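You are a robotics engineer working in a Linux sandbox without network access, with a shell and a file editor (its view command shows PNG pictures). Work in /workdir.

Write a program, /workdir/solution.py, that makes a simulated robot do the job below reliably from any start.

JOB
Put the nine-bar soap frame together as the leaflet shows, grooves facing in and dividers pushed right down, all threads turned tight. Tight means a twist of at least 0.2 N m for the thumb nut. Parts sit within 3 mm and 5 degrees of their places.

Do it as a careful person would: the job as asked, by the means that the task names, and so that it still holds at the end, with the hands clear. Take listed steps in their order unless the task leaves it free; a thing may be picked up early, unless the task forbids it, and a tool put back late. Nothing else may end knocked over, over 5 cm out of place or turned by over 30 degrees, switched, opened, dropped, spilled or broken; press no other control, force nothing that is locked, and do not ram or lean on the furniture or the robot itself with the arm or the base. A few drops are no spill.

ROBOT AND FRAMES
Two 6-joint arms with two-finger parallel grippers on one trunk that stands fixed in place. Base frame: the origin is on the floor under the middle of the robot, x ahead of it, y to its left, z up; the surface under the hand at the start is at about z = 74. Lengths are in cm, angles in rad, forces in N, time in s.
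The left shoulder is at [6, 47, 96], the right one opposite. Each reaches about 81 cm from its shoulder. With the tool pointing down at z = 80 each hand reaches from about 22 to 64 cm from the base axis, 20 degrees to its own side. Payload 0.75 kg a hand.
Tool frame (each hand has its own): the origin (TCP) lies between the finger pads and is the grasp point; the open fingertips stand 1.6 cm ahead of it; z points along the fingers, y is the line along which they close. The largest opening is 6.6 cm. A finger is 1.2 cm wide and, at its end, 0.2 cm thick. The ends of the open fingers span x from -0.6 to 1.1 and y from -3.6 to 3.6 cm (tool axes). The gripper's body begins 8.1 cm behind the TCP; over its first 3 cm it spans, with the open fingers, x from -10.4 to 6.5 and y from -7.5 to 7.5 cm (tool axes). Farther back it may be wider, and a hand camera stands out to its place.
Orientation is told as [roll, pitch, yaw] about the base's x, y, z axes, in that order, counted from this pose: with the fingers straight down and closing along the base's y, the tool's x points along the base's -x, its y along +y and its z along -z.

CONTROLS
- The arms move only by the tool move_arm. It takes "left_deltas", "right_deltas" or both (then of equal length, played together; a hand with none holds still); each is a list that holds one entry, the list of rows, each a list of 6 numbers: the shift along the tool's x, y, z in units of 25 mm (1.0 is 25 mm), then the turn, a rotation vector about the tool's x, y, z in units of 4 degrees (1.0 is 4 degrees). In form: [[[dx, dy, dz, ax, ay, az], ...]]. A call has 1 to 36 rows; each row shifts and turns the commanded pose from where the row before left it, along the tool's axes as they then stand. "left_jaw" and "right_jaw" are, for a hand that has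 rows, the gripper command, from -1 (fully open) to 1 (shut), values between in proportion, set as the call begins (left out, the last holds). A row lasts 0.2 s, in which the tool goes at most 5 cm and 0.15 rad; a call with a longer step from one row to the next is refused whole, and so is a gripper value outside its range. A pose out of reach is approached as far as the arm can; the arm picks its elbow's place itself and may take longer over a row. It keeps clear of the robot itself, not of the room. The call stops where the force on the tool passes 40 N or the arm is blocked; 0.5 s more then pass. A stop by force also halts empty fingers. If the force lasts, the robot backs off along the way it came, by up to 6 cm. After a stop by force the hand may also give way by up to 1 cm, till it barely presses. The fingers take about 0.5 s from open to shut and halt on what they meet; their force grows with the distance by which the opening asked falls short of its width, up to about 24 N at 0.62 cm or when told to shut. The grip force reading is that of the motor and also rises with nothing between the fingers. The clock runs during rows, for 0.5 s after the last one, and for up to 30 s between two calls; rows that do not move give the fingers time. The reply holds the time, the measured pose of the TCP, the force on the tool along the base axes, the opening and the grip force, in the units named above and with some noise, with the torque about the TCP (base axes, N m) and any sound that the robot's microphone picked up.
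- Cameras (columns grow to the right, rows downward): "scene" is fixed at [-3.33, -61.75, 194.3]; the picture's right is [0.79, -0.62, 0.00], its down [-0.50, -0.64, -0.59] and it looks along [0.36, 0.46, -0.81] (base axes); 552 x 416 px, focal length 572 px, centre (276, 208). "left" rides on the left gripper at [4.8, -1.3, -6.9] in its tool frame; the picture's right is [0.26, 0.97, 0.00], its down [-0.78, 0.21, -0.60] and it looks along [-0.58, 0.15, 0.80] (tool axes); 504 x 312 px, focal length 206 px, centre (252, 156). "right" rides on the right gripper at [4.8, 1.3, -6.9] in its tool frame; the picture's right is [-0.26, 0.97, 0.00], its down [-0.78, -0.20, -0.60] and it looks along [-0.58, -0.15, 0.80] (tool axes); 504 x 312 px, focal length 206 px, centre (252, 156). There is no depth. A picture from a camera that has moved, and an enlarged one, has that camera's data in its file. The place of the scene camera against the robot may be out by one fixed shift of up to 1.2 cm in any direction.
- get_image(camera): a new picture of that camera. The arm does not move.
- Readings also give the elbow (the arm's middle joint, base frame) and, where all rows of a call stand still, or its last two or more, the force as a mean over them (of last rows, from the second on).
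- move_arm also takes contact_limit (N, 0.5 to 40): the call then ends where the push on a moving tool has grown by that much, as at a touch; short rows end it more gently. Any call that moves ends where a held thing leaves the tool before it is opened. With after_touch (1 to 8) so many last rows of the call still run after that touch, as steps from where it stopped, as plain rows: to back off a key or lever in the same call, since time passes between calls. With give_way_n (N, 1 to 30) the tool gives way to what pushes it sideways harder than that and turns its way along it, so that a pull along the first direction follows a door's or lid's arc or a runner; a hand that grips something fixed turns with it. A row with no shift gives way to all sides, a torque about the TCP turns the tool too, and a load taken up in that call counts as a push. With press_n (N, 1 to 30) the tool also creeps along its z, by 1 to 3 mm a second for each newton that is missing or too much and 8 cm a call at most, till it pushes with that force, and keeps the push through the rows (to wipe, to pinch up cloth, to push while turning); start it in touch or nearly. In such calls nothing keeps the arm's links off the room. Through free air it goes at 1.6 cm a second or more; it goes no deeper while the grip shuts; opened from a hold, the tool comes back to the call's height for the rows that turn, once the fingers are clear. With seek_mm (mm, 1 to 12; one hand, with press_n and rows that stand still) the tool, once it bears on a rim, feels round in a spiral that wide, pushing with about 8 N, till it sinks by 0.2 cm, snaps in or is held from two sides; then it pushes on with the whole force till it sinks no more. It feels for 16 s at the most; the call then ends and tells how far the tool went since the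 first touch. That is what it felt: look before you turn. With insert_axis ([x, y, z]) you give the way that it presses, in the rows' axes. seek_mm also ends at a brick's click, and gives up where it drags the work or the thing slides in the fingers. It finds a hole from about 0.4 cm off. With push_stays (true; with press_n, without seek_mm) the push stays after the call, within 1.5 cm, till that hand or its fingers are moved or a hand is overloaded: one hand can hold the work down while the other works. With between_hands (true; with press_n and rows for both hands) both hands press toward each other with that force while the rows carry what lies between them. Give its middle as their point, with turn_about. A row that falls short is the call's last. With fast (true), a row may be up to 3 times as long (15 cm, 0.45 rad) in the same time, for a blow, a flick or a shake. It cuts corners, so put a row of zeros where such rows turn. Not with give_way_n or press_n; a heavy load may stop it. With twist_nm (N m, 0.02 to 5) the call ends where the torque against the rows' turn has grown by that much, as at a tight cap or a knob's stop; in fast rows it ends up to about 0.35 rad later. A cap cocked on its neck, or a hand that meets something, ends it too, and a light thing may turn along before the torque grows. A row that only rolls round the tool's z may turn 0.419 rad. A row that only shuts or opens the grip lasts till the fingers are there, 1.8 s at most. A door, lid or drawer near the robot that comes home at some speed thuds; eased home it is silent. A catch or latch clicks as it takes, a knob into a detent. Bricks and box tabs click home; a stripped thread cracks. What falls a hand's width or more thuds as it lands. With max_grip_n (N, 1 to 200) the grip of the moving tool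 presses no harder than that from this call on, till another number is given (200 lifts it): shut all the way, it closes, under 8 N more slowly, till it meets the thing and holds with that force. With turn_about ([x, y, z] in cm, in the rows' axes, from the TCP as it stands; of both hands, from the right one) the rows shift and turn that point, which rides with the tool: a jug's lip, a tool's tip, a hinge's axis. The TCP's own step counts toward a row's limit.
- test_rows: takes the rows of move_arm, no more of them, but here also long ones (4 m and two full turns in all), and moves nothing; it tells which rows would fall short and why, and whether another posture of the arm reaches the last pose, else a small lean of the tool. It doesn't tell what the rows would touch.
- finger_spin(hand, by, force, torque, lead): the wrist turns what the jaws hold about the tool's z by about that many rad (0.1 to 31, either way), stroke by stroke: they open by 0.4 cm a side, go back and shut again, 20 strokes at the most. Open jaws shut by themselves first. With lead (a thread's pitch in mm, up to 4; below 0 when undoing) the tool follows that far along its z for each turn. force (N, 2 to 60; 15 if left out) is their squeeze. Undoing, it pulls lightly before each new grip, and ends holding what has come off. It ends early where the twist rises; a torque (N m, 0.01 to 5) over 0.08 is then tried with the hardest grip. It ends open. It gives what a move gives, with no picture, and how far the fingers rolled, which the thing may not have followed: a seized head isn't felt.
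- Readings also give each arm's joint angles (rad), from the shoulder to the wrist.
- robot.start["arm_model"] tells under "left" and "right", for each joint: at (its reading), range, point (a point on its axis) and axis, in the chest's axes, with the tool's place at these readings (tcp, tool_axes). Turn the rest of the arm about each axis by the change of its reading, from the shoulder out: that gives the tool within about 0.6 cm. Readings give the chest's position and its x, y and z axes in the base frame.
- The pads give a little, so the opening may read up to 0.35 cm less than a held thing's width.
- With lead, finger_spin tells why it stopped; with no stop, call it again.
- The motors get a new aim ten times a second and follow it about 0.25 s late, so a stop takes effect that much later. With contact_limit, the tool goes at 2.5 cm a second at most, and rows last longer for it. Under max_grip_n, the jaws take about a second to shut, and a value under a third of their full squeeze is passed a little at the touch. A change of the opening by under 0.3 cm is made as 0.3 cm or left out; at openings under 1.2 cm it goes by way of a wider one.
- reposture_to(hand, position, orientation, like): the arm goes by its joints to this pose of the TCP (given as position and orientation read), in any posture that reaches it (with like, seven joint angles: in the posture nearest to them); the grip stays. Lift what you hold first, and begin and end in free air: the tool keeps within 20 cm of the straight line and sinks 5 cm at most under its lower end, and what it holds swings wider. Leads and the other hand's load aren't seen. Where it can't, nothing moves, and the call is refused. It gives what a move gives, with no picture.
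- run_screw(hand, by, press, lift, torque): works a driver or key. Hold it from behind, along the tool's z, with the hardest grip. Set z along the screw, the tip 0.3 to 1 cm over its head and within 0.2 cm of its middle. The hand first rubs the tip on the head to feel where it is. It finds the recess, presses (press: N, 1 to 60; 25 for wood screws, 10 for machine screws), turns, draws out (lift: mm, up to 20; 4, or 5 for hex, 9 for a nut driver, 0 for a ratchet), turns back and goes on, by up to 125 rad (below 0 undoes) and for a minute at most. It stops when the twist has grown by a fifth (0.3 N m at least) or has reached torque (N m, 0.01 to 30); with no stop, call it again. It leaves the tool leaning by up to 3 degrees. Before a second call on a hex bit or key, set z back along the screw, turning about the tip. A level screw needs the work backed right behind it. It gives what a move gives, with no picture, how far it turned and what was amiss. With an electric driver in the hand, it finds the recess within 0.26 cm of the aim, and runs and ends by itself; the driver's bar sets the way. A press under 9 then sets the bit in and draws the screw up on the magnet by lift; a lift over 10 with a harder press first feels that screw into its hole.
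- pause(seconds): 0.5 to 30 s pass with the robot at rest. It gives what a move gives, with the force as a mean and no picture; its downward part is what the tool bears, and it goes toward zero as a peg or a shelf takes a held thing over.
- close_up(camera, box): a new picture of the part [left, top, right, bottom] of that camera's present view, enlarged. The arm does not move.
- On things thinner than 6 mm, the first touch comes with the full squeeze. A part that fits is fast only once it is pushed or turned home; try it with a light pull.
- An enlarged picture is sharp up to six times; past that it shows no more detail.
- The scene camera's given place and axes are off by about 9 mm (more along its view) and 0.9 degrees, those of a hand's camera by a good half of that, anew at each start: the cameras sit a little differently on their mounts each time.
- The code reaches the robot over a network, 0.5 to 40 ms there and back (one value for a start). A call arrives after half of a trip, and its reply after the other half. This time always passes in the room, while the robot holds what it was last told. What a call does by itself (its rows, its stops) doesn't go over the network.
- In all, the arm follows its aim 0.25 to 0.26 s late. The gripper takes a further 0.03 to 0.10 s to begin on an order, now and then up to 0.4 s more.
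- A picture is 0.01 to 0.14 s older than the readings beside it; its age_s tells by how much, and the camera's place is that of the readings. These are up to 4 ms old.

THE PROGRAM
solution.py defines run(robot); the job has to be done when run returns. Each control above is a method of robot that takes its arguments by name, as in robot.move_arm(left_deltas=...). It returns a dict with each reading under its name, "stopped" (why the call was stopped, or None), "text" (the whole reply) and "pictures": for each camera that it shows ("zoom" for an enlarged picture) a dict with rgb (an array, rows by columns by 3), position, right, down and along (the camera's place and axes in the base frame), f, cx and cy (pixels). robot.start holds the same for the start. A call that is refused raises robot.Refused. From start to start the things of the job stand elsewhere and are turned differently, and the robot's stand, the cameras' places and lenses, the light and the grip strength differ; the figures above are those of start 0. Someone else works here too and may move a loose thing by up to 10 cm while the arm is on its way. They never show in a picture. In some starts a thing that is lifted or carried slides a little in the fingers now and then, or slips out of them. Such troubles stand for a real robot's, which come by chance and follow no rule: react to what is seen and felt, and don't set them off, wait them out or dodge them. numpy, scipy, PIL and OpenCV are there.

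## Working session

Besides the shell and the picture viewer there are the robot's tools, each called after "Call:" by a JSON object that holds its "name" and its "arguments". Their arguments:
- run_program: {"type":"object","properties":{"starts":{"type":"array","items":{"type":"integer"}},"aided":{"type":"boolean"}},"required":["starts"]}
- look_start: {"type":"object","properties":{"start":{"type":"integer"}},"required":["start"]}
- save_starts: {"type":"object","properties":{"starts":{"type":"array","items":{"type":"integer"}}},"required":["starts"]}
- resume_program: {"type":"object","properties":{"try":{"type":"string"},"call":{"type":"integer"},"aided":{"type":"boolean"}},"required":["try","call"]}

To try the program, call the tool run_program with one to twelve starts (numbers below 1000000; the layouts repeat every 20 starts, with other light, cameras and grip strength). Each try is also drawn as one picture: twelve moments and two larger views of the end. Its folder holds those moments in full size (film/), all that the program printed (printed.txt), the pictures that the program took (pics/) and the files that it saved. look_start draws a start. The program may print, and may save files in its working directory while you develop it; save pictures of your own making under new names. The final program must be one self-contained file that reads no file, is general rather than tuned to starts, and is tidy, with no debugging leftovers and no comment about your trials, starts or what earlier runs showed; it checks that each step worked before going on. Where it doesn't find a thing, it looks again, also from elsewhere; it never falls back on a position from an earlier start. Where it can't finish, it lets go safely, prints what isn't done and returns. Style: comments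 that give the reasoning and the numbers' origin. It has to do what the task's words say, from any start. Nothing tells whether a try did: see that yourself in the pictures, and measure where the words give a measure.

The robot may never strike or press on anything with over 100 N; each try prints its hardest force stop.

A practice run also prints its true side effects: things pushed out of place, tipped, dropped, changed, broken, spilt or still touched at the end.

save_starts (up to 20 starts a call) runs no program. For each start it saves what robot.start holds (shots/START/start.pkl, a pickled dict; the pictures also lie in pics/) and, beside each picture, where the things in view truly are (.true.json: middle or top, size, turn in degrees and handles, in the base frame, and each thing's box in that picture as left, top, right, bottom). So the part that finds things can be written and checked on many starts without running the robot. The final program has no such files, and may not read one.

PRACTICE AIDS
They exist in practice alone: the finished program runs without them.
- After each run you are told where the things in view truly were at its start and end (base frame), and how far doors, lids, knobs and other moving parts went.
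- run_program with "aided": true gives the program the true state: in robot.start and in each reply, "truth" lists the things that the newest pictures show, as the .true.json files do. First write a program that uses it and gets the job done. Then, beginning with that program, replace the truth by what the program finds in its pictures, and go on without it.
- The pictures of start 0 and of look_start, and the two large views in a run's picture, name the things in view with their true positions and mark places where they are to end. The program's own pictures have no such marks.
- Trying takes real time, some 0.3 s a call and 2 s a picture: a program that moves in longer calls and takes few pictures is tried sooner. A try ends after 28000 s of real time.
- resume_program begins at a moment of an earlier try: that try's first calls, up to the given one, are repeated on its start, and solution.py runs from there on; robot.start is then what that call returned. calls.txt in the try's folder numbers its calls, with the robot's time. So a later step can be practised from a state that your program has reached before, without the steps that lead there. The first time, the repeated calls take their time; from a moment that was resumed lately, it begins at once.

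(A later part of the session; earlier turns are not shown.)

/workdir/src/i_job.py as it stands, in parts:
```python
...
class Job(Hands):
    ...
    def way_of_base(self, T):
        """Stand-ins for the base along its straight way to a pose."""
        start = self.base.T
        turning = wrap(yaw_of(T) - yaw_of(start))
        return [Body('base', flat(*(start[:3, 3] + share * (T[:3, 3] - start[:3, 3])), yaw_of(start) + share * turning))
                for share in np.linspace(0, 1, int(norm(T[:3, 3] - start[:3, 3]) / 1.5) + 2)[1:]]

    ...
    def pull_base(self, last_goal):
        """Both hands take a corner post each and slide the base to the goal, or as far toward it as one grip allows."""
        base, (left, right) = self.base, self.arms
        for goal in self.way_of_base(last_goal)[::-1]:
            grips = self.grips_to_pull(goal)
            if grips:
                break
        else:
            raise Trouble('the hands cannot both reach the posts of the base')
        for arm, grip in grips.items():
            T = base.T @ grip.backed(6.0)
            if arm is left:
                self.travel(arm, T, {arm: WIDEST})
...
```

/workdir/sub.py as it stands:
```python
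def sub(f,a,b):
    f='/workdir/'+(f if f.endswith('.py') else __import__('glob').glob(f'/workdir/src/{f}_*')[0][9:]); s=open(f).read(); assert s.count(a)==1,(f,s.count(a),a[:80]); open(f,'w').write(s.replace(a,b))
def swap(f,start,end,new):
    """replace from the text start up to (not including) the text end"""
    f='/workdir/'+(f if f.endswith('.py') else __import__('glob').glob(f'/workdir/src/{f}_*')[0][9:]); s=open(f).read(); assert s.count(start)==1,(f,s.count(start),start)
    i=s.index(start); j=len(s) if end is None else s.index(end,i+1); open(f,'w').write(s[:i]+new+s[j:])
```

```bash
cd /workdir && cat src/g_grasp.py src/h_hands.py
```

```text
# ---------------------------------------------------------------------------------------------
# Grips, and the places where the parts belong
# ---------------------------------------------------------------------------------------------

TIP = 1.55          # the fingertips, where the V-shaped fingers bear, lie this far ahead of the TCP
TIP_X = 0.35        # and the middle of their edge this far toward the camera

# Seats in the base's frame. Each wall's grooves (its +y) face the middle.
SEATS = {
    'side': [flat(0, -8.05, 1.6), flat(0, 8.05, 1.6, np.pi)],
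    'end': [flat(10.45, 0, 1.6, np.pi / 2), flat(-10.45, 0, 1.6, -np.pi / 2)],
    'long divider': [flat(0, y, 2.0) for y in span(2.55)],
    'cross divider': [flat(x, 0, 2.0, np.pi / 2) for x in span(3.35)],
    'bar': [flat(0, y, 6.2) for y in span(8.05)],
    'nut': [flat(x, y, 7.4) for x in span(11.8) for y in span(8.05)]}


# How far over its seat a part's foot meets the posts, grooves or studs that guide it.
ENTRY = {'side': 4.6, 'end': 4.6, 'long divider': 4.2, 'cross divider': 4.2, 'bar': 2.6, 'nut': 1.4}
# Where a part can stand on the frame, as it is by then, to be passed from one arm to the other.
RELAYS = {'side': [flat(0, y, 2.0, yaw) for y in (0, 3, -3) for yaw in (0, np.pi)],
          'end': [flat(0, y, 2.0, yaw * DEG) for yaw in (0, 40, 140, 180, 220, 320) for y in ((0,) if yaw % 180 else (0, 3, -3))],
          'bar': [flat(0, y, 6.2) for y in (0, 3, -3)],
          'nut': [flat(x, y, 7.4) for x in (0, 4, -4, 7, -7) for y in span(8.05)]}


def alike(kind, T):
    """The poses in which a part looks and works the same as in this one, without turning it over."""
    count = {'side': 1, 'end': 1, 'nut': 12}.get(kind, 2)
    return [T @ flat(0, 0, 0, 2 * np.pi * k / count) for k in range(count)]


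class Grip:
    """A way to hold a part: the hand's pose in the part's frame, the width held, and how awkward it is."""

    def __init__(self, tip, toward, closing, lean, width, cost):
        axes = np.array([np.cross(closing, toward), closing, toward]).T @ turn(Y * lean)
        # Leaning lowers one corner of the fingertips' edge, which is 1.2 cm wide.
        self.T = pose(tip - 0.6 * abs(np.sin(lean)) * toward - axes @ (TIP_X, 0, TIP), axes)
        self.toward, self.width, self.cost = toward, width, cost + (lean / (15 * DEG)) ** 2
        self.opening = min(width + 1.4, WIDEST)

    def as_measured(self, T):
        grip = copy.copy(self)
        grip.T = T
        return grip

    def bodies(self, by, width):
        """Hand and fingers in the part's frame, so many cm short of the grip and open to a width."""
        T = self.backed(by)
        return [Body('hand', T), Body('finger+', T @ pose(width / 2 * Y)), Body('finger-', T @ pose(-width / 2 * Y))]

    def backed(self, by):
        """The hand's pose so many cm short of the grip."""
        return shifted(self.T, -by * self.toward)


def make_grips(kind):
    length, thick, tall = SHAPES[kind].size
    leans = np.array([0, 8, -8, 16, -16, 23, -23, 30, -30]) * DEG
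    grips = []
    if kind == 'nut':
        for angle, lean in itertools.product(np.arange(15, 360, 30) * DEG, np.r_[leans, np.array([40, -40, 50, -50]) * DEG]):
            grips.append(Grip(0.55 * Z, -Z, turn(Z * angle) @ Y, lean, 2.6, 0))
    elif kind == 'base':
        for sx, sy, flip, lean in itertools.product((1, -1), (1, -1), (1, -1), leans):
            grips += [Grip(np.array([11.8 * sx, 7.83 * sy, 4.5]), -Z, flip * Y, lean, 3.04, 0),
                      Grip(np.array([11.8 * sx, 7.1 * sy, 4.5]), -Z, flip * X, lean, 1.41, 0)]
        grips = [grip for grip in grips if gap(grip.bodies(0.0, grip.width + 0.8), [Body('base')]) > 0.25]
    else:
        offsets = [s for s in np.arange(-9, 10) if abs(s) < length / 2 - 1.8]
        for s, lean, flip in itertools.product(offsets, leans, (1, -1)):
            # Far from the middle, the part's weight turns it between the fingertips.
            cost = (s / 3.0) ** 2
            grips.append(Grip(np.array([s, 0, 0.25 if kind == 'bar' else tall - 1.9]), -Z, flip * Y, lean, thick, cost))
            if kind == 'bar':
                # Where a bar leans on something, the lower finger has less room over the table.
                grips.append(Grip(np.array([s, 0, 0.68]), -Z, flip * Y, lean, thick, cost + 2.0))
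            # A part that lies on its side is taken edge to edge. It turns more easily there, being thin.
            for side in (1, -1) if abs(s) <= 4 else ():
                depth = thick / 2 - min(0.2 + 0.1 * thick, 0.6 * thick)
                grips.append(Grip(np.array([s, side * depth, tall / 2]), side * Y, flip * Z, lean, tall, 3 * cost))
    return sorted(grips, key=lambda grip: grip.cost)


GRIPS = {kind: make_grips(kind) for kind in (*SEATS, 'base')}
# Poses in the air, between the arms, at which a part that lay on its side can change hands.
MEETINGS = {kind: [flat(x, y, TABLE_Z + 22, yaw) @ rolled(kind, roll) for x, y, yaw, roll in itertools.product(
    (30, 36), (0, 8, -8), np.arange(0, 360, 30) * DEG, (45 * DEG, -45 * DEG))] for kind in SEATS}


# ---------------------------------------------------------------------------------------------
# Handling: choosing grips, taking parts, passing them on, setting them down
# ---------------------------------------------------------------------------------------------

NUDGED = doubt((0.12, 0.12, 0.02), (0.2, 0.1, 0.5))     # a thing at rest may have been brushed against
SHOVED = doubt((0.8, 0.8, 0.05), (1.0, 0.3, 4.0))
LEVEL = np.array([1, 1, 0, 0, 0, 1])
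IN_HAND = doubt((0.04, 0.02, 0.04), (1.5, 1.0, 0.5))    # about the fingertips; a plate rocks between them
SLID = doubt((0.5, 0.05, 0.5), (4.0, 8.0, 2.0))

Plan = collections.namedtuple('Plan', 'cost part arm grip start goal', defaults=[None] * 5)
NO_PLAN = Plan(np.inf)


def cost_of(option):
    return option[0]


def fingertips(arm):
    return arm.hand.T @ pose((TIP_X, 0, TIP))


def level_frame(body):
    return flat(*body.middle, yaw_of(body.T))


def strain(arm, T):
    """How badly a hand pose suits the arm: 0 well within reach, infinite out of it."""
    q = arm.joints_for(T)
    return np.inf if arm.margin(q) < 0.06 else (max(0.95 - q[2], 0) / 0.2) ** 2 + 0.03 * q[5] ** 2


class Hands(Finder):
    def holder(self, part):
        return next((arm for arm in self.arms if arm.held is part), None)

    def slack_of(self, body):
        """How little and how much a body may have moved unnoticed, and in which frame that is told."""
        if self.holder(body):
            return IN_HAND, SLID, fingertips(self.holder(body))
        return (0.3 * NUDGED * LEVEL, SHOVED * LEVEL, body.T) if body is self.base else (NUDGED, SHOVED, level_frame(body))

    def sighted(self, camera, body, points=None, first=1.0):
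        """Whether a picture shows a body, which may have moved a little or, failing that, more; None if out of view.

        The base is checked in the same way each time, since all the work is aimed by it.
        """
        view, base, before = self.picture(camera, points), self.base, self.belief.saved()

        def attempt(slacks):
            self.belief.restore(before)
            for thing, slack in slacks.items():
                self.belief.loosen(thing, slack, frame=self.slack_of(thing)[2])
            return self.fit(view, list(slacks)), slacks, self.belief.saved()

        if not view:
            return None
        seen, slacks, state = attempt({thing: first * self.slack_of(thing)[0] for thing in (base, body)})
        for thing in list(slacks):
            if thing in seen and min(seen[thing][:2]) < FITTING and (thing is body or seen[thing].count > 60):
                wider = attempt(slacks | {thing: self.slack_of(thing)[1]})
                if thing in wider[0] and sum(wider[0][thing][:2]) > sum(seen[thing][:2]) + 0.15:
                    self.note('wider', thing, np.array(seen[thing]), np.array(wider[0][thing]))
                    seen, slacks, state = wider
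        self.belief.restore(state if body not in seen or seen[body].share >= FITTING else before)
        if body is not base and base in seen and seen[base].count > 150 and seen[base].share < 0.45:
            raise Lost(base)
        return seen[body].share >= FITTING if body in seen else None

    def shown(self, camera, points):
        """Those of the points that are in a camera's view and not behind an arm."""
        lens = self.lenses[camera]
        pixels = lens.project(points)
        depth = apply(inverse(camera.T), points)[:, 2]
        arms = [body for arm in self.arms for body in (arm.fingers if arm.camera is camera else arm.bodies)]
        return points[lens.inside(pixels) & (depth > 2.0) & (lens.cast(pixels, arms)[0] > depth - 0.3)]

    def measure(self, arm, body, first=1.0):
        """Finds where a body is against what is near it, with every camera that sees it. Gives their verdicts."""
        own = body.shape.points
        points = apply(body.T, np.vstack([own, own + np.sign(own - body.shape.middle) * (1.5, 1.0, 0) - 3.0 * Z]))
        seen = []
        for camera in (self.other(arm).camera, arm.camera, self.scene_camera):
            shown = self.shown(camera, points)
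            if len(shown) > 0.05 * len(points):
                seen.append(self.sighted(camera, body, shown, 0.0 if any(seen) else first))
        self.note('measured', seen)
        return seen

    def find_in_hand(self, arm):
        """Tries every way in which a part can have turned or slid between the fingertips, against all cameras."""
        part, pivot = arm.held, Body('carrier', pose((TIP_X, 0, TIP)), arm.hand)
        around = pivot.at + (part.shape.size[0] / 2 + 2) * np.r_[np.eye(3), -np.eye(3)]
        views = [self.picture(camera) for camera in (arm.camera, self.other(arm).camera)] + [self.picture(self.scene_camera, around)]
        part.hand_to(pivot)
        steps, trials = grid((2.0, 0.4), 0, (1.6, 0.4), 0, (7.5 * DEG, 1.5 * DEG), 0), []
        for angle in np.arange(-60, 61, 15) * DEG:
            pivot.local = pose((TIP_X, 0, TIP), turn(Y * angle))
            merits = self.merits([view for view in views if view], [part], pivot, steps, 0.25)
            trials.append((merits.max(), pivot.local @ step_pose(steps[merits.argmax()])))
        self.note('in hand', np.array([trial[0] for trial in trials]))
        merit, found = max(trials, key=lambda trial: trial[0])
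        pivot.local = found if merit > 0.3 else pose((TIP_X, 0, TIP))
        part.hand_to(arm.hand)
        self.belief.reset(part, 0.5 * SLID, fingertips(arm))

    def measure_held(self, arm, first=1.0):
        part = arm.held
        self.check_hold(arm)
        seen = self.measure(arm, part, first)
        if seen.count(False) >= seen.count(True):
            self.find_in_hand(arm)
            if not any(self.measure(arm, part, 0.0)):
                raise Lost(part)
        arm.grip = arm.grip.as_measured(inverse(part.local))

    def room(self, arm, part, T, grip):
        """How much room the hand has when it comes to this grip on a part that is at T, or leaves it."""
        others = [body for body in self.obstacles if body is not part and body not in self.other(arm).bodies]
        return min(arm.gap_at(arm.joints_for(T @ U), others, grip.opening, loaded=False) for U in (grip.T, grip.backed(2.5)))

    def grips_at(self, arm, part, T):
        """The cost of each of a part's grips that the arm can reach, and lift, with the part at T."""
        costs = {}
        for grip in [arm.grip] if arm.held is part else GRIPS[part.kind]:
            U = T @ grip.T
            cost = strain(arm, U) if U[2, 2] < -0.5 else np.inf
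            if cost < np.inf:
                cost += 0.3 * strain(arm, shifted(U, 5 * Z))
            if cost < np.inf:
                costs[grip] = cost
        return costs

    def cheapest(self, starts, goals, arms):
        """The best plan to bring one of some (part, pose) starts to one of the goals, with one grip."""
        plans, sample_part = [], starts[0][0]
        for arm in [arm for arm in arms if self.holder(sample_part) in (None, arm)]:
            ends = [(U, self.grips_at(arm, sample_part, U)) for goal in goals for U in alike(sample_part.kind, goal)]
            for part, T in starts if any(costs for _, costs in ends) else ():
                for grip, cost in ({arm.grip: 0.0} if arm.held is part else self.grips_at(arm, part, T)).items():
                    plans += [Plan(grip.cost + cost + costs[grip], part, arm, grip, T, U) for U, costs in ends if grip in costs]
        rooms = {}

        def room(plan, T):
            if (plan.arm, plan.grip, id(T)) not in rooms:
                rooms[plan.arm, plan.grip, id(T)] = self.room(plan.arm, plan.part, T, plan.grip)
            return rooms[plan.arm, plan.grip, id(T)]

        # Where nothing else will do, a fingertip may come to rest on what lies next to the part.
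        for least, extra in ((0.1, 0.0), (-0.15, 5.0)):
            for plan in sorted(plans, key=cost_of):
                if (plan.arm.held is plan.part or room(plan, plan.start) > least) and room(plan, plan.goal) > 0.1:
                    return plan._replace(cost=plan.cost + extra)
        return NO_PLAN

    def meeting(self, part, goals):
        """A plan to lift a lying part and one to take it over in the air, with a grip that suits one of the goals."""
        options = []
        for giver in [arm for arm in self.arms if self.holder(part) in (None, arm)]:
            taker = self.other(giver)
            lifts = {giver.grip: 0.0} if giver.held is part else self.grips_at(giver, part, part.T)
            lifts = list(itertools.islice((grip for grip in sorted(lifts, key=lambda grip: grip.cost + lifts[grip])
                                           if giver.held is part or self.room(giver, part, part.T, grip) > -0.1), 16))
            onward = {}
            for U in [U for goal in goals for U in alike(part.kind, goal)] if lifts else ():
                for grip, cost in self.grips_at(taker, part, U).items():
                    onward[grip] = min(cost + grip.cost, onward.get(grip, np.inf))
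            for T in MEETINGS[part.kind] if onward else ():
                gives = [(grip.cost + strain(giver, T @ grip.T), grip) for grip in lifts if (T @ grip.T)[2, 2] < -0.3]
                takes = self.grips_at(taker, part, T) if min(gives, key=cost_of, default=NO_PLAN)[0] < np.inf else {}
                options += [(first + takes[grip] + onward[grip], giver, lift, grip, T)
                            for first, lift in gives if first < np.inf for grip in takes if grip in onward]
        apart = {}
        for cost, giver, lift, grip, T in sorted(options, key=cost_of):
            taker, stages = self.other(giver), ((0.0, grip.opening), (3.0, WIDEST))
            if (lift, grip) not in apart:
                apart[lift, grip] = all(gap(lift.bodies(0.0, lift.opening), grip.bodies(*stage)) > 0.8 for stage in stages)
            with self.posed([(giver, giver.joints_for(T @ lift.T), lift.opening)] if apart[lift, grip] else []):
                if apart[lift, grip] and all(taker.gap_at(taker.joints_for(T @ grip.backed(by)), giver.bodies, opening) > 0.7
                                             for by, opening in stages):
                    return Plan(cost, part, giver, lift, part.T, T), grip
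        return NO_PLAN, None

    def faces_right_way(self, part, view):
        """Whether a wall's grooves are on the side where its model has them; if not, the model is turned round."""
        T, scores = part.T, []
        for U in (T @ HALF_TURN, T):
            part.put(U)
            hits, count = self.tally([view], [part])
            scores.append(hits[0] - 0.5 * count[0])
        self.note('grooves', scores)
        if scores[0] > scores[1] + 3:
            part.put(T @ HALF_TURN)
            self.belief.reset(part, NUDGED)
        return scores[0] <= scores[1] + 3

    def reach_for(self, arm, part, grip):
        """Brings the open fingers round a part, looking at it twice on the way."""
        planned = self.room(arm, part, part.T, grip)
        self.travel(arm, arm.within_reach(part.T @ grip.backed(6.5)), {arm: WIDEST})
        for height in (3.2, 3.0):
            if not self.sighted(arm.camera, part) and not any(self.measure(arm, part)):
                raise Lost(part)
            if self.room(arm, part, part.T, grip) < min(planned, 0.15) - 0.1 or arm.margin(arm.joints_for(part.T @ grip.T)) < 0.02:
                raise Trouble(f'the {part.kind} lies otherwise than it seemed from afar')
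            if height > 3.0 and part.kind in ('side', 'end') and not self.holder(part):
                if not self.faces_right_way(part, self.picture(arm.camera)):
                    raise Trouble(f'the {part.kind} has its grooves on the other side')
            self.line(arm, part.T @ grip.backed(height), widths={arm: WIDEST if height > 3.0 else grip.opening})
        self.settle(arm, part.T @ grip.backed(3.0), 0.2)
        self.line(arm, part.T @ grip.T, 1.0)
        self.settle(arm, part.T @ grip.T)
        if grip.width > 10 * part.shape.size[1]:
            # A divider that lies flat is only 3 mm high: the fingertips have to rest on the table.
            self.line(arm, part.T @ grip.backed(-0.5), 0.5)

    def shut_on(self, arm, part, grip):
        self.jaws(arm, 0.0)
        self.note('shut', part.kind, arm.width, show(inverse(part.T @ grip.T) @ arm.hand.T))
        if not -0.35 < arm.width - grip.width < 0.3 or arm.width < 0.1:
            raise Trouble(f'the fingers shut to {arm.width:.1f} cm on the {part.kind}, which is {grip.width:.1f} cm thick')

    def take_hold(self, arm, part, grip):
        """From now on the part rides with the hand. The fingers have centred it and turned it square to them."""
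        miss = step_between(part.T @ grip.T @ pose((TIP_X, 0, TIP)), fingertips(arm)) * (1, 0, 1, 0, 1, 0)
        part.parent, arm.held, arm.grip, arm.hold = arm.hand, part, grip, arm.width
        part.local = inverse(grip.T @ pose((TIP_X, 0, TIP)) @ step_pose(miss) @ pose((-TIP_X, 0, -TIP)))
        self.belief.reset(part, doubt((0.1, 0.04, 0.1), (2.0, 1.5, 1.0)), fingertips(arm))

    def pick(self, plan):
        arm, part = plan.arm, plan.part
        if arm.held is not part:
            self.reach_for(arm, part, plan.grip)
            self.shut_on(arm, part, plan.grip)
            height = 6.0 if part.parent is self.base else 3.5
            self.take_hold(arm, part, plan.grip)
            self.line(arm, arm.within_reach(shifted(arm.hand.T, height * Z)), 1.0)
        self.check_hold(arm)

    def has_slipped(self, arm):
        """Fingers that have lost their part shut further. A nut that turns from its corners to its flats takes 0.2 cm."""
        return arm.held and arm.width < max(arm.hold - 0.5, 0.08)

    def check_hold(self, arm):
        if self.has_slipped(arm):
            raise Lost(arm.held)

    def back_off(self, arm, opening, way=Z):
        """Opens the fingers a little, draws the hand clear and opens them fully."""
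        self.jaws(arm, opening)
        self.line(arm, arm.within_reach(shifted(arm.hand.T, 3.0 * way)), 1.0)
        self.line(arm, arm.within_reach(shifted(arm.hand.T, 4.0 * way)), widths={arm: WIDEST})

    def let_go(self, arm, parent):
        part, arm.held = arm.held, None
        part.hand_to(parent)
        self.back_off(arm, arm.grip.opening)

    def hand_over(self, plan, goals):
        """Carries the held part to the meeting place, sees how it hangs by then, and has the other hand take it."""
        giver, taker, part = plan.arm, self.other(plan.arm), plan.part
        self.travel(giver, plan.goal @ inverse(part.local))
        self.stand_by(taker, part.corners, [giver.hand.T])
        self.measure_held(giver)
        plan, grip = self.meeting(part, goals)
        if plan is NO_PLAN:
            raise Trouble(f'the {part.kind} hangs so that the other hand cannot take it')
        self.note('handover', giver.name, round(plan.cost, 1), show(plan.grip.T), show(grip.T), show(plan.goal))
        self.travel(giver, plan.goal @ inverse(part.local))
        self.reach_for(taker, part, grip)
        self.check_hold(giver)
        self.shut_on(taker, part, grip)
        away = -part.T[:3, :3] @ giver.grip.toward
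        self.take_hold(taker, part, grip)
        giver.held = None
        self.back_off(giver, giver.grip.opening, away)
        self.park(giver)
        self.check_hold(taker)

    def stand_by(self, arm, points, working):
        """Places an arm's camera where it sees these points past the other arm, which is to work at the given poses."""
        other, target = self.other(arm), points.mean(0)
        ghosts = []
        for T in [*working, other.within_reach(shifted(working[-1], 7.0 * Z))]:
            with self.posed([(other, other.joints_for(T), WIDEST)]):
                ghosts += [Body(body.kind, body.T) for body in other.bodies]
        lens = copy.copy(self.lenses[arm.camera])

        def worth(T):
            lens.camera = Body('camera', T @ arm.camera.local)
            depth = apply(inverse(lens.camera.T), points)[:, 2]
            pixels = lens.project(points)
            own = [Body(finger.kind, T @ finger.local) for finger in arm.fingers]
            shown = lens.cast(pixels, ghosts[:len(other.bodies)] + own)[0] > depth
            return np.mean(shown & lens.inside(pixels)) - depth.mean() / 100

        straight = np.arctan2(*(target - arm.mount.at)[1::-1])
        options = [(worth(arm.hand.T) + 0.12, None)] if arm.gap_at(arm.q, ghosts, table=False) > 2.0 else []
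        for off, (distance, dip) in itertools.product((0, 0.5, -0.5, 1.0, -1.0), ((22, 42), (30, 40), (40, 38))):
            T = self.vantage(arm, target, distance, [sight(straight + off, dip * DEG)], ghosts)
            if T is not None:
                options.append((worth(T), T))
        for score, T in sorted(options, key=lambda option: -option[0]):
            path = T is not None and self.clear_way(arm, T, CLEARANCES[:1])
            self.note('stand by', arm.name, round(score, 2), T is None or bool(path))
            if path:
                self.follow({arm: path}, {arm: WIDEST})
            if path or T is None:
                return
        self.park(arm)

    def carried_to(self, arm, T):
        """The hand's pose that brings the held part's foot to T. How a plate rocks between the fingers is left alone."""
        local = arm.held.local
        closing = local[1, :3] * np.sign(local[1, 1])
        rocked = np.arctan2(closing[2], closing[1]) * (arm.held.kind in PLATES and abs(closing[1]) > 0.9)
        return T @ inverse(local @ pose(rotation=turn(X * rocked)))

    def put_down(self, arm, T, parent):
        """Stands the held part on a level spot."""
        part = arm.held
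        self.travel(arm, arm.within_reach(self.carried_to(arm, shifted(T, 3.0 * Z))))
        self.stand_by(self.other(arm), apply(T, part.shape.corners), [arm.hand.T, self.carried_to(arm, T)])
        self.measure_held(arm)
        self.line(arm, self.carried_to(arm, shifted(T, 0.8 * Z)), 1.0)
        self.settle(arm, self.carried_to(arm, shifted(T, 0.8 * Z)), 0.15)
        self.line(arm, self.carried_to(arm, shifted(T, -0.25 * Z)), 0.5)
        self.check_hold(arm)
        self.let_go(arm, parent)
        part.put(T)
        self.belief.reset(part, doubt((0.25, 0.25, 0.03), (0.5, 0.3, 2.0)), level_frame(part))
        if not any(self.measure(arm, part)):
            raise Lost(part)
        self.note('put down', part.kind, part.middle, truth_near(self, part))
```

```bash
cd /workdir && cat src/f_find.py; cat dry.py
```

```text
# ---------------------------------------------------------------------------------------------
# Finding things: their colour tells where to try, their edges decide
# ---------------------------------------------------------------------------------------------

STOCK = {'base': 1, 'long rack': 1, 'short rack': 1, 'side': 2, 'end': 2, 'long divider': 2, 'cross divider': 2,
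         'bar': 2, 'nut': 4}
FIXTURES = ('base', 'short rack', 'long rack')
PLATES = ('side', 'end', 'long divider', 'cross divider')
# The racks' slots, across the rack, with what they are made for.
SLOTS = {'long rack': (('long divider', -2.0), ('long divider', 1.6), ('side', 5.6), ('side', 10.0)),
         'short rack': (('cross divider', -2.0), ('cross divider', 1.6), ('end', 5.6), ('end', 10.0))}
RACK_BOARD = 0.8
HALF_TURN = flat(0, 0, 0, np.pi)
ARMS_REACH = np.array([(15.0, -75.0), (80.0, 75.0)])    # the part of the table worth searching
KIT_RADIUS = 35.0       # parts lie within 25 cm of the middle of a rack or the base, and may be shifted by 10


def rolled(kind, roll):
    """The pose of a thing that is rolled about its length and has its middle at the origin."""
    return pose(rotation=turn(X * roll)) @ pose(-SHAPES[kind].middle)


def middle_height(kind, roll):
    return -apply(rolled(kind, roll), SHAPES[kind].points)[:, 2].min()


class Finder(Cell):
    def __init__(self, robot):
        super().__init__(robot)
        self.front = None

    def all_of(self, *kinds):
        return [body for body in self.things if body.kind in kinds]

    @property
    def base(self):
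        return self.all_of('base')[0]

    def add(self, body, doubts, frame=None):
        self.things.append(body)
        self.belief.reset(body, doubts, frame)

    def drop(self, body):
        for thing in self.things:
            if thing.parent is body:
                thing.hand_to(body.parent)
        self.things.remove(body)
        self.belief.forget(body)

    def chart(self, view):
        """For every second pixel: where it meets the known scene, what that is, and its look against the table's."""
        pixels = np.stack(np.meshgrid(*(np.arange(4.0, n - 4, 2) for n in view.size)), -1)
        depth, tint, _ = view.cast(pixels.reshape(-1, 2), self.scene)
        points = apply(view.camera.T, view.rays(pixels) * depth.reshape(*pixels.shape[:2], 1))
        tint = tint.reshape(pixels.shape[:2])
        looks = sample(view.looks(1.5), pixels)
        searched = np.all((points[..., :2] > ARMS_REACH[0]) & (points[..., :2] < ARMS_REACH[1]), axis=-1) & (tint < FINGER)
        woody = searched & (norm((looks - LOOKS[TABLE]) / LOOK_SPREAD, axis=-1) < 2.2)
        if woody.sum() > 200:
            looks += LOOKS[TABLE] - np.median(looks[woody], axis=0)
        return points, np.where(searched, tint, HIDDEN), looks

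    def spots(self, view, kind, height, level=None):
        """Where the middle of a thing could be, going by pixels of its colour that nothing known explains."""
        points, tint, looks = self.chart(view)
        own = SHAPES[kind].solids[0].tint
        misfit = [np.min([norm((looks - LOOKS[t] - shade * UPRIGHT_SHADE) / LOOK_SPREAD, axis=-1)
                          for shade in (0, 0.5, 1)], axis=0) for t in range(BLACK + 1)]
        mask = (misfit[own] < 3.0) & (misfit[own] < np.minimum(misfit[TABLE], misfit[RACK]))
        if own == BLACK:
            mask = looks[..., 0] < LOOKS[BLACK, 0] + 0.25
        # A patch much broader than the thing is something else, such as the floor.
        eye = view.camera.at
        broad = 0.5 * view.f * norm(SHAPES[kind].size[1:]) / norm(points - eye, axis=-1)
        inward = cv2.distanceTransform(mask.astype(np.uint8), cv2.DIST_L2, 3)
        apart = cv2.distanceTransform((inward < broad).astype(np.uint8), cv2.DIST_L2, 3)
        mask &= (apart > 1.5 * broad) & (tint != HIDDEN) & (misfit[own] < np.choose(np.minimum(tint, BLACK), misfit))
        if kind == 'base':
            mask &= inward > 0.05 * broad
        if not self.missing(*FIXTURES):
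            mask &= np.min([norm(points - body.at, axis=-1) for body in self.all_of(*FIXTURES)], axis=0) < KIT_RADIUS
        points = points[mask]
        rise = height + (0 if level is None else level - points[:, 2:])
        return points + (eye - points) * rise / (eye[2] - points[:, 2:])

    def guesses(self, view, spots, members, period):
        """The best few (score, pose) of a group of things, tried at each spot in every direction."""
        carrier = Body('carrier')
        bodies = [Body(kind, T, carrier) for kind, T in members]
        length = max(body.shape.size[0] for body in bodies)
        found = []
        cells = np.floor(spots / (*[min(2 * length, 12.0)] * 2, 1.5))
        for cell in np.unique(cells, axis=0):
            near = spots[(cells == cell).all(1)]
            if len(near) < 4:
                continue
            middle = np.median(near, axis=0)
            pixel = norm(middle - view.camera.at) / view.f
            pitch = max(1.5 * pixel, length / 40)
            near = near[np.unique(np.round(near[:, :2] / pitch), axis=0, return_index=True)[1]]
            turns = np.arange(-15 * DEG, 15 * DEG, 2 * pitch / length)
            for yaw in np.arange(0, period - 0.01, 30 * DEG):
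                carrier.local = flat(*middle, yaw)
                steps = np.zeros((len(near), len(turns), 6))
                steps[..., :3], steps[..., 5] = apply(inverse(carrier.T), near)[:, None], turns
                steps = steps.reshape(-1, 6)
                merits, count = step_merits(view, bodies, self.scene + bodies, carrier, steps, pitch / pixel)
                # Few marks fit anywhere by chance, so each score is thinned by some that count as misses.
                found += distinct([(merits[k] / (count + 8), carrier.local @ step_pose(steps[k]))
                                   for k in np.argsort(-merits)[:40]], 0.3, length)[:2]
        return found

    def tally(self, views, bodies):
        """For each picture, how many marks of the bodies fit and how many there are."""
        rows = np.zeros((len(views), 2))
        for row, view in zip(rows, views):
            with self.posed(view.stance):
                marks = Marks(view, bodies, self.scene)
                if marks.count:
                    marks.search(3 * marks.errors() + 2)
                    row[:] = marks.hits().sum(), marks.count
        return rows.T

    def merits(self, views, bodies, mover, steps, blur):
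        """For each step of a mover that carries the bodies, how well they fit the pictures, blurred by so many cm."""
        merits, count = np.zeros(len(steps)), 15
        for view in views:
            with self.posed(view.stance):
                pixels = np.clip(blur * view.f / norm(mover.at - view.camera.at), 1.5, 8.0)
                own, n = step_merits(view, bodies, self.scene + [b for b in bodies if b not in self.things], mover, steps, pixels)
            merits, count = merits + own, count + n
        return merits / count

    def fit_all(self, views, subjects=()):
        for view in views:
            with self.posed(view.stance):
                self.fit(view, subjects)

    def try_out(self, views, group, doubts, frame=None):
        """Fits new bodies to the pictures and takes them out again. Gives their share of fitting marks, and the state."""
        before = self.belief.saved()
        for body, own in zip(group, doubts):
            self.add(body, own, frame)
        for view in views:
            with self.posed(view.stance):
                state = self.belief.saved()
                marks = self.belief.update(view, group, self.scene)
                if marks and marks.support(group).share < 0.4:
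                    self.belief.restore(state)
        hits, count = self.tally(views, group)
        share = hits.sum() / (count.sum() + 10)
        others = [body for body in self.things if body not in group]
        # A real thing shows in two pictures, and rests on something without sinking into it.
        if np.sum((hits > 0.5 * count) & (hits >= 6)) < min(len(views), 2) or abs(gap(group, others, True, 1.0)) > 0.5:
            share = 0.0
        if self.verbose: print('   ', group[0].kind, hits, count, round(share, 2), group[0].middle, group[0].T[:3, 2], yaw_of(group[0].T) / DEG)
        state = self.belief.saved()
        for body in group[::-1]:
            self.things.remove(body)
            self.belief.forget(body)
        self.belief.restore(before)
        return share, group, state

    def adopt(self, group, state):
        for body in group:
            self.add(body, doubt(1, 1))
        self.belief.restore(state)

    def find_fixture(self, views, kind):
        """Looks for the base, or for a rack with the plates in it; the cameras may still be degrees off."""
        plates = [(plate, flat(0, y, RACK_BOARD) @ HALF_TURN) for plate, y in SLOTS.get(kind, ())]
        key, centre = (plates[0][0], apply(plates[0][1], SHAPES[plates[0][0]].middle)) if plates else (kind, 1.9 * Z)
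        members = [(name, pose(-centre) @ T) for name, T in [(kind, np.eye(4))] + plates]
        doubts = [doubt((2.5, 2.5, 0.01), (0.02, 0.02, 5.0))] + [doubt((0.15, 0.05, 0.02), (1.0, 0.05, 0.3))] * len(plates)
        for view in views:
            with self.posed(view.stance):
                spots = self.spots(view, key, centre[2], TABLE_Z)
                guesses = self.guesses(view, spots, members, 2 * np.pi if plates else np.pi)
            for score, T in distinct(guesses, 0.3, 0)[:2]:
                fixture = Body(kind, T @ members[0][1])
                group = [fixture] + [Body(name, U, fixture) for name, U in plates]
                share, group, state = self.try_out(self.best_views(views, fixture, view), group, doubts)
                if share > FITTING:
                    return self.adopt(group, state)

    def refind(self, views, fixture):
        """Looks for the base or a rack, with all that sits in it, as far round its last place as it may have been pushed."""
        group, start, before = self.with_load(fixture), fixture.T, self.belief.saved()
        steps = grid((11.0, 0.6), (11.0, 0.6), 0, 0, 0, (36 * DEG, 3 * DEG))
        merits = self.merits(views, group, fixture, steps, 0.35)
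        trials = [(FITTING, before)]
        for _, T in distinct([(merits[k], start @ step_pose(steps[k])) for k in np.argsort(-merits)[:300]], 0, 0)[:4]:
            self.belief.restore(before)
            fixture.put(T)
            self.belief.reset(fixture, doubt((0.7, 0.7, 0.01), (0.02, 0.02, 3.0)))
            self.fit_all(views, [fixture])
            hits, count = self.tally(views, group)
            trials.append((hits.sum() / (count.sum() + 10), self.belief.saved()))
        self.note('refind', fixture.kind, [round(trial[0], 2) for trial in trials])
        self.belief.restore(max(trials, key=lambda trial: trial[0])[1])

    def best_views(self, views, body, first=None):
        """The few pictures that show most of a body."""
        self.things.append(body)
        count = self.tally(views, [body])[1] + [1000 * (view is first) for view in views]
        self.things.remove(body)
        return [views[k] for k in np.argsort(-count)[:4] if count[k] >= 6]

    def how_it_lies(self, views, kind, middle):
        """Tries the ways that a part can lie about a level frame at its middle; the plainest that fits well is taken."""
        if kind == 'nut':
            ways = [(yaw, roll) for roll, count in ((180, 1), (40, 4), (90, 4)) for yaw in np.arange(count) * 90]
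        else:
            ways = [(0, roll) for roll in ((30, -30, 90, 60, -60) if kind == 'bar' else (90, -90, 45, -45, 180))]
        trials = []
        for yaw, roll in [(0, 0), (0, 0)] + ways:
            tilts = (12 if kind == 'bar' else 20, 20 if kind == 'nut' else 4) if trials else (1.0, 0.3)
            body = Body(kind, middle @ flat(0, 0, 0, yaw * DEG) @ rolled(kind, roll * DEG))
            share, *found = self.try_out(views, [body], [doubt(0.7, (*tilts, 3))], body.T @ pose(body.shape.middle, turn(-X * roll * DEG)))
            trials.append((share - 0.07 * bool(trials), *found))
            if share > 0.78:
                break
        return max(trials, key=lambda trial: trial[0])

    def polish(self, views, body, carrier):
        """Slides a guess along its length and along the first picture's line of sight, to where all pictures agree."""
        length = body.shape.size[0]
        with self.posed(views[0].stance):
            ray = unit(apply(inverse(carrier.T), views[0].camera.at))
        for slide in (0.45 * length, 0.08 * length):
            steps = grid((slide, 0.5), (0.3, 0.3), (1.2, 0.4), 0, 0, (0.5 / length, 0.5 / length))
            steps[:, :3] = steps[:, :3] * (1, 1, 0) + steps[:, 2:3] * ray
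            merits = self.merits(views, [body], carrier, steps, 0.25)
            carrier.local = carrier.local @ step_pose(steps[merits.argmax()])
        return merits.max()

    def find_parts(self, views, kind):
        """Looks for the missing parts of one kind, however they lie. Each has to fit in two pictures or more."""
        guesses, polished = [], []
        length = SHAPES[kind].size[0]
        for view, roll in itertools.product(views, (0, 90 * DEG) if kind in PLATES else (0,)):
            with self.posed(view.stance):
                spots = self.spots(view, kind, middle_height(kind, roll))
                found = self.guesses(view, spots, [(kind, rolled(kind, roll))], 0.1 if kind == 'nut' else np.pi)
            guesses += [(score, T, view, roll) for score, T in found]
        for _, T, view, roll in distinct(guesses, 0.3, length)[:12]:
            carrier = Body('carrier', T)
            body = Body(kind, rolled(kind, roll), carrier)
            showing = self.best_views(views, body, view)
            if len(showing) > 1:
                polished.append((self.polish(showing, body, carrier), carrier.T, showing))
        doubtful = []
        for score, T, showing in distinct(polished, 0.33, length)[:STOCK[kind] + 3]:
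            if self.verbose: print('  guess', kind, round(score, 2), T[:3, 3])
            if self.missing(kind) and gap([Body(kind, T @ rolled(kind, 0))], self.all_of(kind), enough=0.0) > -0.3:
                share, group, state = self.how_it_lies(showing, kind, T)
                if share > 0.78:
                    self.adopt(group, state)
                elif share > 0.5:
                    doubtful.append((share, group[0], showing))
        # Those that fit less well count only when nothing better turns up.
        for _, body, showing in sorted(doubtful, key=lambda entry: -entry[0]):
            if self.missing(kind) and gap([body], self.all_of(kind), enough=0.0) > -0.3:
                self.add(body, doubt(0.2, (4.0, 2.0, 1.0)))
                self.fit_all(showing)

    def find_front(self, views):
        """The x of the table's front edge before the base: the line with wood behind it and dark before it."""
        base, = self.all_of('base')
        xs, slants, ys = np.arange(12.0, base.at[0] - 8, 0.25), np.arange(-8, 9) * DEG, np.arange(-30.0, 31)
        x, slant, y = np.meshgrid(xs, slants, ys, indexing='ij')
        line = np.stack([x + slant * y, y + base.at[1], TABLE_Z + 0 * x], -1).reshape(-1, len(ys), 3)
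        votes = np.zeros(len(line))
        for view in views:
            with self.posed(view.stance):
                pixels = [view.project(line + X * side) for side in (0.6, -0.6)]
            behind, before = (look_of(sample(view.rgb, own)) for own in pixels)
            woody = norm(((behind - LOOKS[TABLE]) / LOOK_SPREAD), axis=-1) < 3
            votes += np.sum(np.clip(behind[..., 0] - before[..., 0], 0, 0.5) * woody * view.inside(pixels[0]) * view.inside(pixels[1]), axis=1)
        self.front = x.reshape(len(line), -1)[votes.argmax(), 0]
        if self.verbose: print('front', self.front, votes.max(), slant.reshape(len(line), -1)[votes.argmax(), 0] / DEG)

    def missing(self, *kinds):
        return [kind for kind in kinds or STOCK if len(self.all_of(kind)) < STOCK[kind]]

    def take_stock(self, views):
        """Finds what is missing in these pictures."""
        for kind in self.missing(*FIXTURES):
            self.find_fixture(views, kind)
            self.fit_all(views)
        for kind in self.missing(*PLATES, 'bar', 'nut'):
            self.find_parts(views, kind)


def distinct(guesses, least, length):
    """The (score, pose, ...) entries over a score, best first, without those that lie on a better one."""
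    kept, extent = [], np.array([max(length / 3, 1.5), 1.5, 3.0])
    for guess in sorted(guesses, key=lambda guess: -guess[0]):
        if guess[0] > least and all(norm((guess[1][:3, 3] - other[1][:3, 3]) @ other[1][:3, :3] / extent) > 1 for other in kept):
            kept.append(guess)
    return kept
# kinematic dry run of the whole job on true layouts: dry.py [-v] layouts...
from off import *
import json
def truth_things(start):
    seen={}
    for c in ['scene','left','right']:
        for t in json.load(open(f'/workdir/shots/{start%20}/pics/000_{c}.true.json'))['things']: seen[(t['name'],tuple(t['centre']))]=t
    return list(seen.values())
def world(start):
    ts=[t for t in truth_things(start) if t['name'] in KIND];out=[];racks={}
    for rk,k in(('long rack','long divider'),('short rack','cross divider')):
        ds=[t for t in ts if t['name']==k];m=np.mean([t['centre'] for t in ds],0)
        racks[rk]=Body(rk,flat(m[0],m[1],74,ds[0]['yaw']*DEG)@pose((0,.2,0)));out.append(racks[rk])
    for t in ts:
        k=KIND[t['name']];tilt=t['tilt']*DEG if t['tilt']!=180 else 0
        opts=[Body(k,flat(*t['centre'],t['yaw']*DEG+(np.pi if k in('side','end') else 0)+y)@rolled(k,s*tilt)) for s in(1,-1) for y in ((0,np.pi/2) if k=='nut' else (0,))]
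        b=max(opts,key=lambda b:gap([b],list(racks.values()),True))
        if k in PLATES: b.hand_to(racks['long rack' if k in('side','long divider') else 'short rack'])
        out.append(b)
    return out
import off;off.PITCH=5.0;off.MOST_TRIES=12
class Dry(Job):
    def __init__(s,st):
        class R: start=pickle.load(open(f'/workdir/shots/{st%20}/start.pkl','rb'))
        super().__init__(R);s.surveys=9;s.last={};s.out=[];s.moves=0;s.touch=None
        for b in world(st): s.add(b,doubt(.01,.01))
        s.first_yaw=yaw_of(s.base.T);racks=s.all_of('long rack','short rack');s.front=s.all_of('short rack')[0].at[0]-19.9
        s.keep_off=[Body('leaflet',flat(s.front+41,np.mean([r.at[1] for r in racks]),74))]
    def note(s,*a):
        if a[0] in('plan','TROUBLE','handover','tighten','HIT','base at') or V: s.out.append(' '.join(map(str,a)))
    def checkpoint(s): pass
    def call(s,*a,**k): return {}
    def play(s,aims,widths=(),rest=1,fast=False):
        s.moves+=1
        for arm,w in dict(widths).items(): arm.stand(arm.q,w)
        for arm,own in aims.items():
            if own:
                arm.stand(own[-1],arm.width);arm.aim=own[-1]
            arm.torque=-.5*arm.hand.T[:3,2]
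    def follow(s,paths,widths=(),fast=False):
        for arm,path in paths.items():
            g=min(arm.gap_at(q,[b for b in s.obstacles if b.kind!='nut' and not(arm.held and (b.kind.endswith('rack') or s.base in b.chain()))],dict(widths).get(arm),table=not arm.held) for q in path)
            if g<-.05 and len(paths)==1: s.note('HIT',round(g,1),sys._getframe(2).f_code.co_name,sys._getframe(3).f_code.co_name)
        super().follow(paths,widths,fast)
    def shut_on(s,arm,part,grip): arm.stand(arm.q,grip.width)
    def picture(s,*a): return None
    def look(s,*a,**k): return {}
    def sighted(s,*a): return True
    def faces_right_way(s,*a): return True
    def measure(s,*a): return [True]
    def survey(s): pass
V='-v' in sys.argv
if __name__=='__main__':
  for st in [int(a) for a in sys.argv[1:] if a[0]!='-']:
    t0=time.time();j=Dry(st);MOST_TRIES=12
    try: j.work()
    except Exception: j.out.append(traceback.format_exc()[-500:])
    costs=[l.split(' [')[0].split() for l in j.out if l.startswith('plan')]
    print(st,'done',j.progress(),'moves',j.moves,f'{time.time()-t0:.0f}s',j.base.at[:2],round(yaw_of(j.base.T)/DEG),' '.join(c[1][0]+c[-3][0].upper()+c[-2]+('' if c[-1]=='True' else '>') for c in costs),flush=True)
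    for l in dict.fromkeys(j.out):
        if V or l.startswith(('TROUBLE','HIT','Trace','handover')) or 'Error' in l: print('   ',l[:500 if 'Error' in l else 150])
```

```bash
cd /workdir && python3 - <<'E'
from sub import *
sub('i',"        for goal in self.way_of_base(last_goal)[::-1]:\n","        for goal in [stage.T for stage in reversed(self.way_of_base(last_goal))]:\n")
E
export OPENBLAS_NUM_THREADS=1; timeout 300 python3 dry.py 8 2>&1 | tail -30 | cut -c1-220
```

```text
8 done 18 moves 317 50s [34.42 -5.  ] -10 sL0.1 sL4.5> sR0.1 eR0.1 eR0.1 lL0.4 lL1.8 cR0.1 cR0.1 bL0.1 bL4.9> bR0.1 nR0.0 nR0.0 nR0.0 nR2.2
```

```bash
cd /workdir && export OPENBLAS_NUM_THREADS=1; (python3 dry.py 9 5 3 4 0 7 18 6 15 > /tmp/d1.txt 2>&1 &) ; timeout 570 python3 dry.py 19 1 10 13 12 14 11 16 17 2 > /tmp/d2.txt 2>&1; cat /tmp/d1.txt /tmp/d2.txt | cut -c1-200
```

```text
9 done 18 moves 307 58s [43.66 -3.7 ] 175 sL0.5 sL8.9> sR0.4 eR0.1 eR3.6 lL1.5 lL5.1 cR0.1 cR0.6 bL0.4 bL6.8> bR1.3 nR0.0 nR0.4 nR0.8 nR8.0
5 done 18 moves 287 39s [ 32.3 -13.5] -90 sL3.5 sL6.1 eR0.1 eR0.1 lL2.4 lL3.7 cR0.1 cR0.1 bL1.6 bR6.1 nR0.0 nR0.0 nR0.0 nR0.4
3 done 18 moves 314 56s [ 29.8 -12.9] -90 sL1.4 sL4.5 eR0.1 eR0.2 lL1.7 lL2.7 cR0.1 cR0.1 bL1.3 bR3.9 nR0.0 nR0.0 nR0.0 nR0.1
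    handover right 1.4 [1.35 0.95 0.6 ] [   0.    127.28 -127.28] [-3.35  0.    1.8 ] [180.   0.   0.] [29.63  7.79 95.58] [ 26.96  46.7  112.74]
4 done 18 moves 301 37s [35.3  1.4] 180 sL0.1 sL2.5 eR0.2 eR1.9 lL0.1 lL0.2 cR0.0 cR0.4 bL0.1 bL4.8 nR0.0 nL0.0 nR0.3 nR4.7> nL0.7
0 done 18 moves 305 58s [37.8  1.3] -180 sL0.1 sL4.9 eR0.2 eR3.0 lL0.1 lL0.4 cR0.1 cR0.7 bL0.1 bL3.9 nR0.0 nR0.7 nR1.0 nR6.6> nL0.3
7 done 18 moves 290 52s [35.3  1.2] 180 sL0.1 sL2.7 eR0.2 eR1.8 lL0.1 lL0.2 cR0.1 cR0.4 bL0.1 bL3.0 nR0.0 nR0.3 nR0.4 nR4.9> nL0.8
18 done 18 moves 315 46s [35.3 -3.2] 0 sL0.1 sL4.6> sR0.1 eR0.1 eR0.6 lL0.1 lL1.8 cR0.1 cR0.1 bL0.1 bL4.7> bR0.1 nR0.0 nR0.0 nR0.0 nR4.3
6 done 18 moves 318 52s [37.3 -1.5] -90 sL0.2 sL1.8 eR0.1 eR4.7> eL0.5 lL0.2 lL0.5 cR0.1 cR0.5 bL0.0 bL1.9 nR0.0 nR0.0 nR1.3 nR4.0> nL0.0
15 done 18 moves 314 49s [37.3 -2.5] -90 sL0.1 sL2.1 eR0.1 eR4.7> eL0.6 lL0.3 lL0.7 cR0.1 cR0.4 bL0.0 bL2.2 nR0.0 nR0.0 nR1.2 nR4.0> nL0.0
19 done 18 moves 298 70s [38.44  2.4 ] -85 sL0.1 sL0.7 eR0.1 eR4.6> eL0.1 lL0.1 lL0.2 cR0.2 cR2.8 bL0.1 bL7.8 nR0.0 nR0.3 nR2.8 nR4.0> nL0.0
    HIT -0.1 reach_for pick
1 done 18 moves 301 58s [37.3 -2.5] -90 sL0.2 sL2.1 eR0.1 eR4.7> eL0.6 lL0.3 lL0.7 cR0.1 cR0.4 bL0.0 bL2.2 nR0.0 nR0.0 nR1.2 nR11.2
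10 done 18 moves 303 37s [32.3  2.9] -90 sL0.1 sL0.1 eR0.1 eR4.5> eL0.2 lL0.1 lL0.1 cR0.1 cR1.5 bL0.1 bL0.1 nL0.0 nR0.0 nR0.0 nR2.6
13 done 18 moves 287 44s [27.3 -0.5] -90 sL0.1 sL0.1 eR0.1 eR3.8 lL0.1 lL0.1 cR0.1 cR0.1 bL0.0 bL0.1 nR0.0 nR0.0 nL0.0 nR2.9
12 done 18 moves 312 52s [37.3 -2.6] -90 sL0.1 sL2.1 eR0.1 eR4.7> eL0.6 lL0.3 lL0.7 cR0.1 cR0.3 bL0.1 bR0.8 nL0.0 nR0.0 nR0.0 nR1.1
    HIT -0.1 reach_for pick
    handover left 1.4 [1.56 0.97 0.6 ] [  -8.61 -123.13  123.13] [-1.87  0.    1.92] [  0. 172.   0.] [36.   -7.58 95.58] [45.  0.  0.]
14 done 18 moves 298 66s [38.44  2.8 ] -85 sL0.1 sL0.6 eR0.1 eR4.6> eL0.1 lL0.1 lL0.1 cR0.2 cR3.0 bL0.1 bL0.7 nR0.0 nR0.3 nR2.9 nR4.7> nL0.0
11 done 18 moves 315 60s [37.3 -2.6] -90 sL0.1 sL2.2 eR0.1 eR4.7> eL0.6 lL0.3 lL0.8 cR0.1 cR0.3 bL0.1 bL4.3 nR0.0 nR0.0 nR1.1 nR4.0> nL0.0
16 done 18 moves 317 52s [37.3 -2.9] -90 sL0.1 sL2.3 eR0.1 eR4.7> eL0.6 lL0.4 lL0.8 cR0.1 cR0.3 bL0.1 bL2.4 nR0.0 nL0.0 nR0.0 nR4.0> nL0.0
17 done 18 moves 316 48s [37.3 -2.6] -90 sL0.1 sL2.2 eR0.1 eR4.7> eL0.6 lL0.3 lL0.8 cR0.1 cR0.3 bL0.0 bL2.3 nR0.0 nR0.0 nR1.1 nR4.0> nL0.0
2 done 18 moves 316 54s [37.3 -2.2] -90 sL0.2 sL2.0 eR0.1 eR4.7> eL0.5 lL0.2 lL0.6 cR0.1 cR0.4 bL0.0 bL2.0 nR0.0 nR0.0 nR1.2 nR4.0> nL0.0
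```

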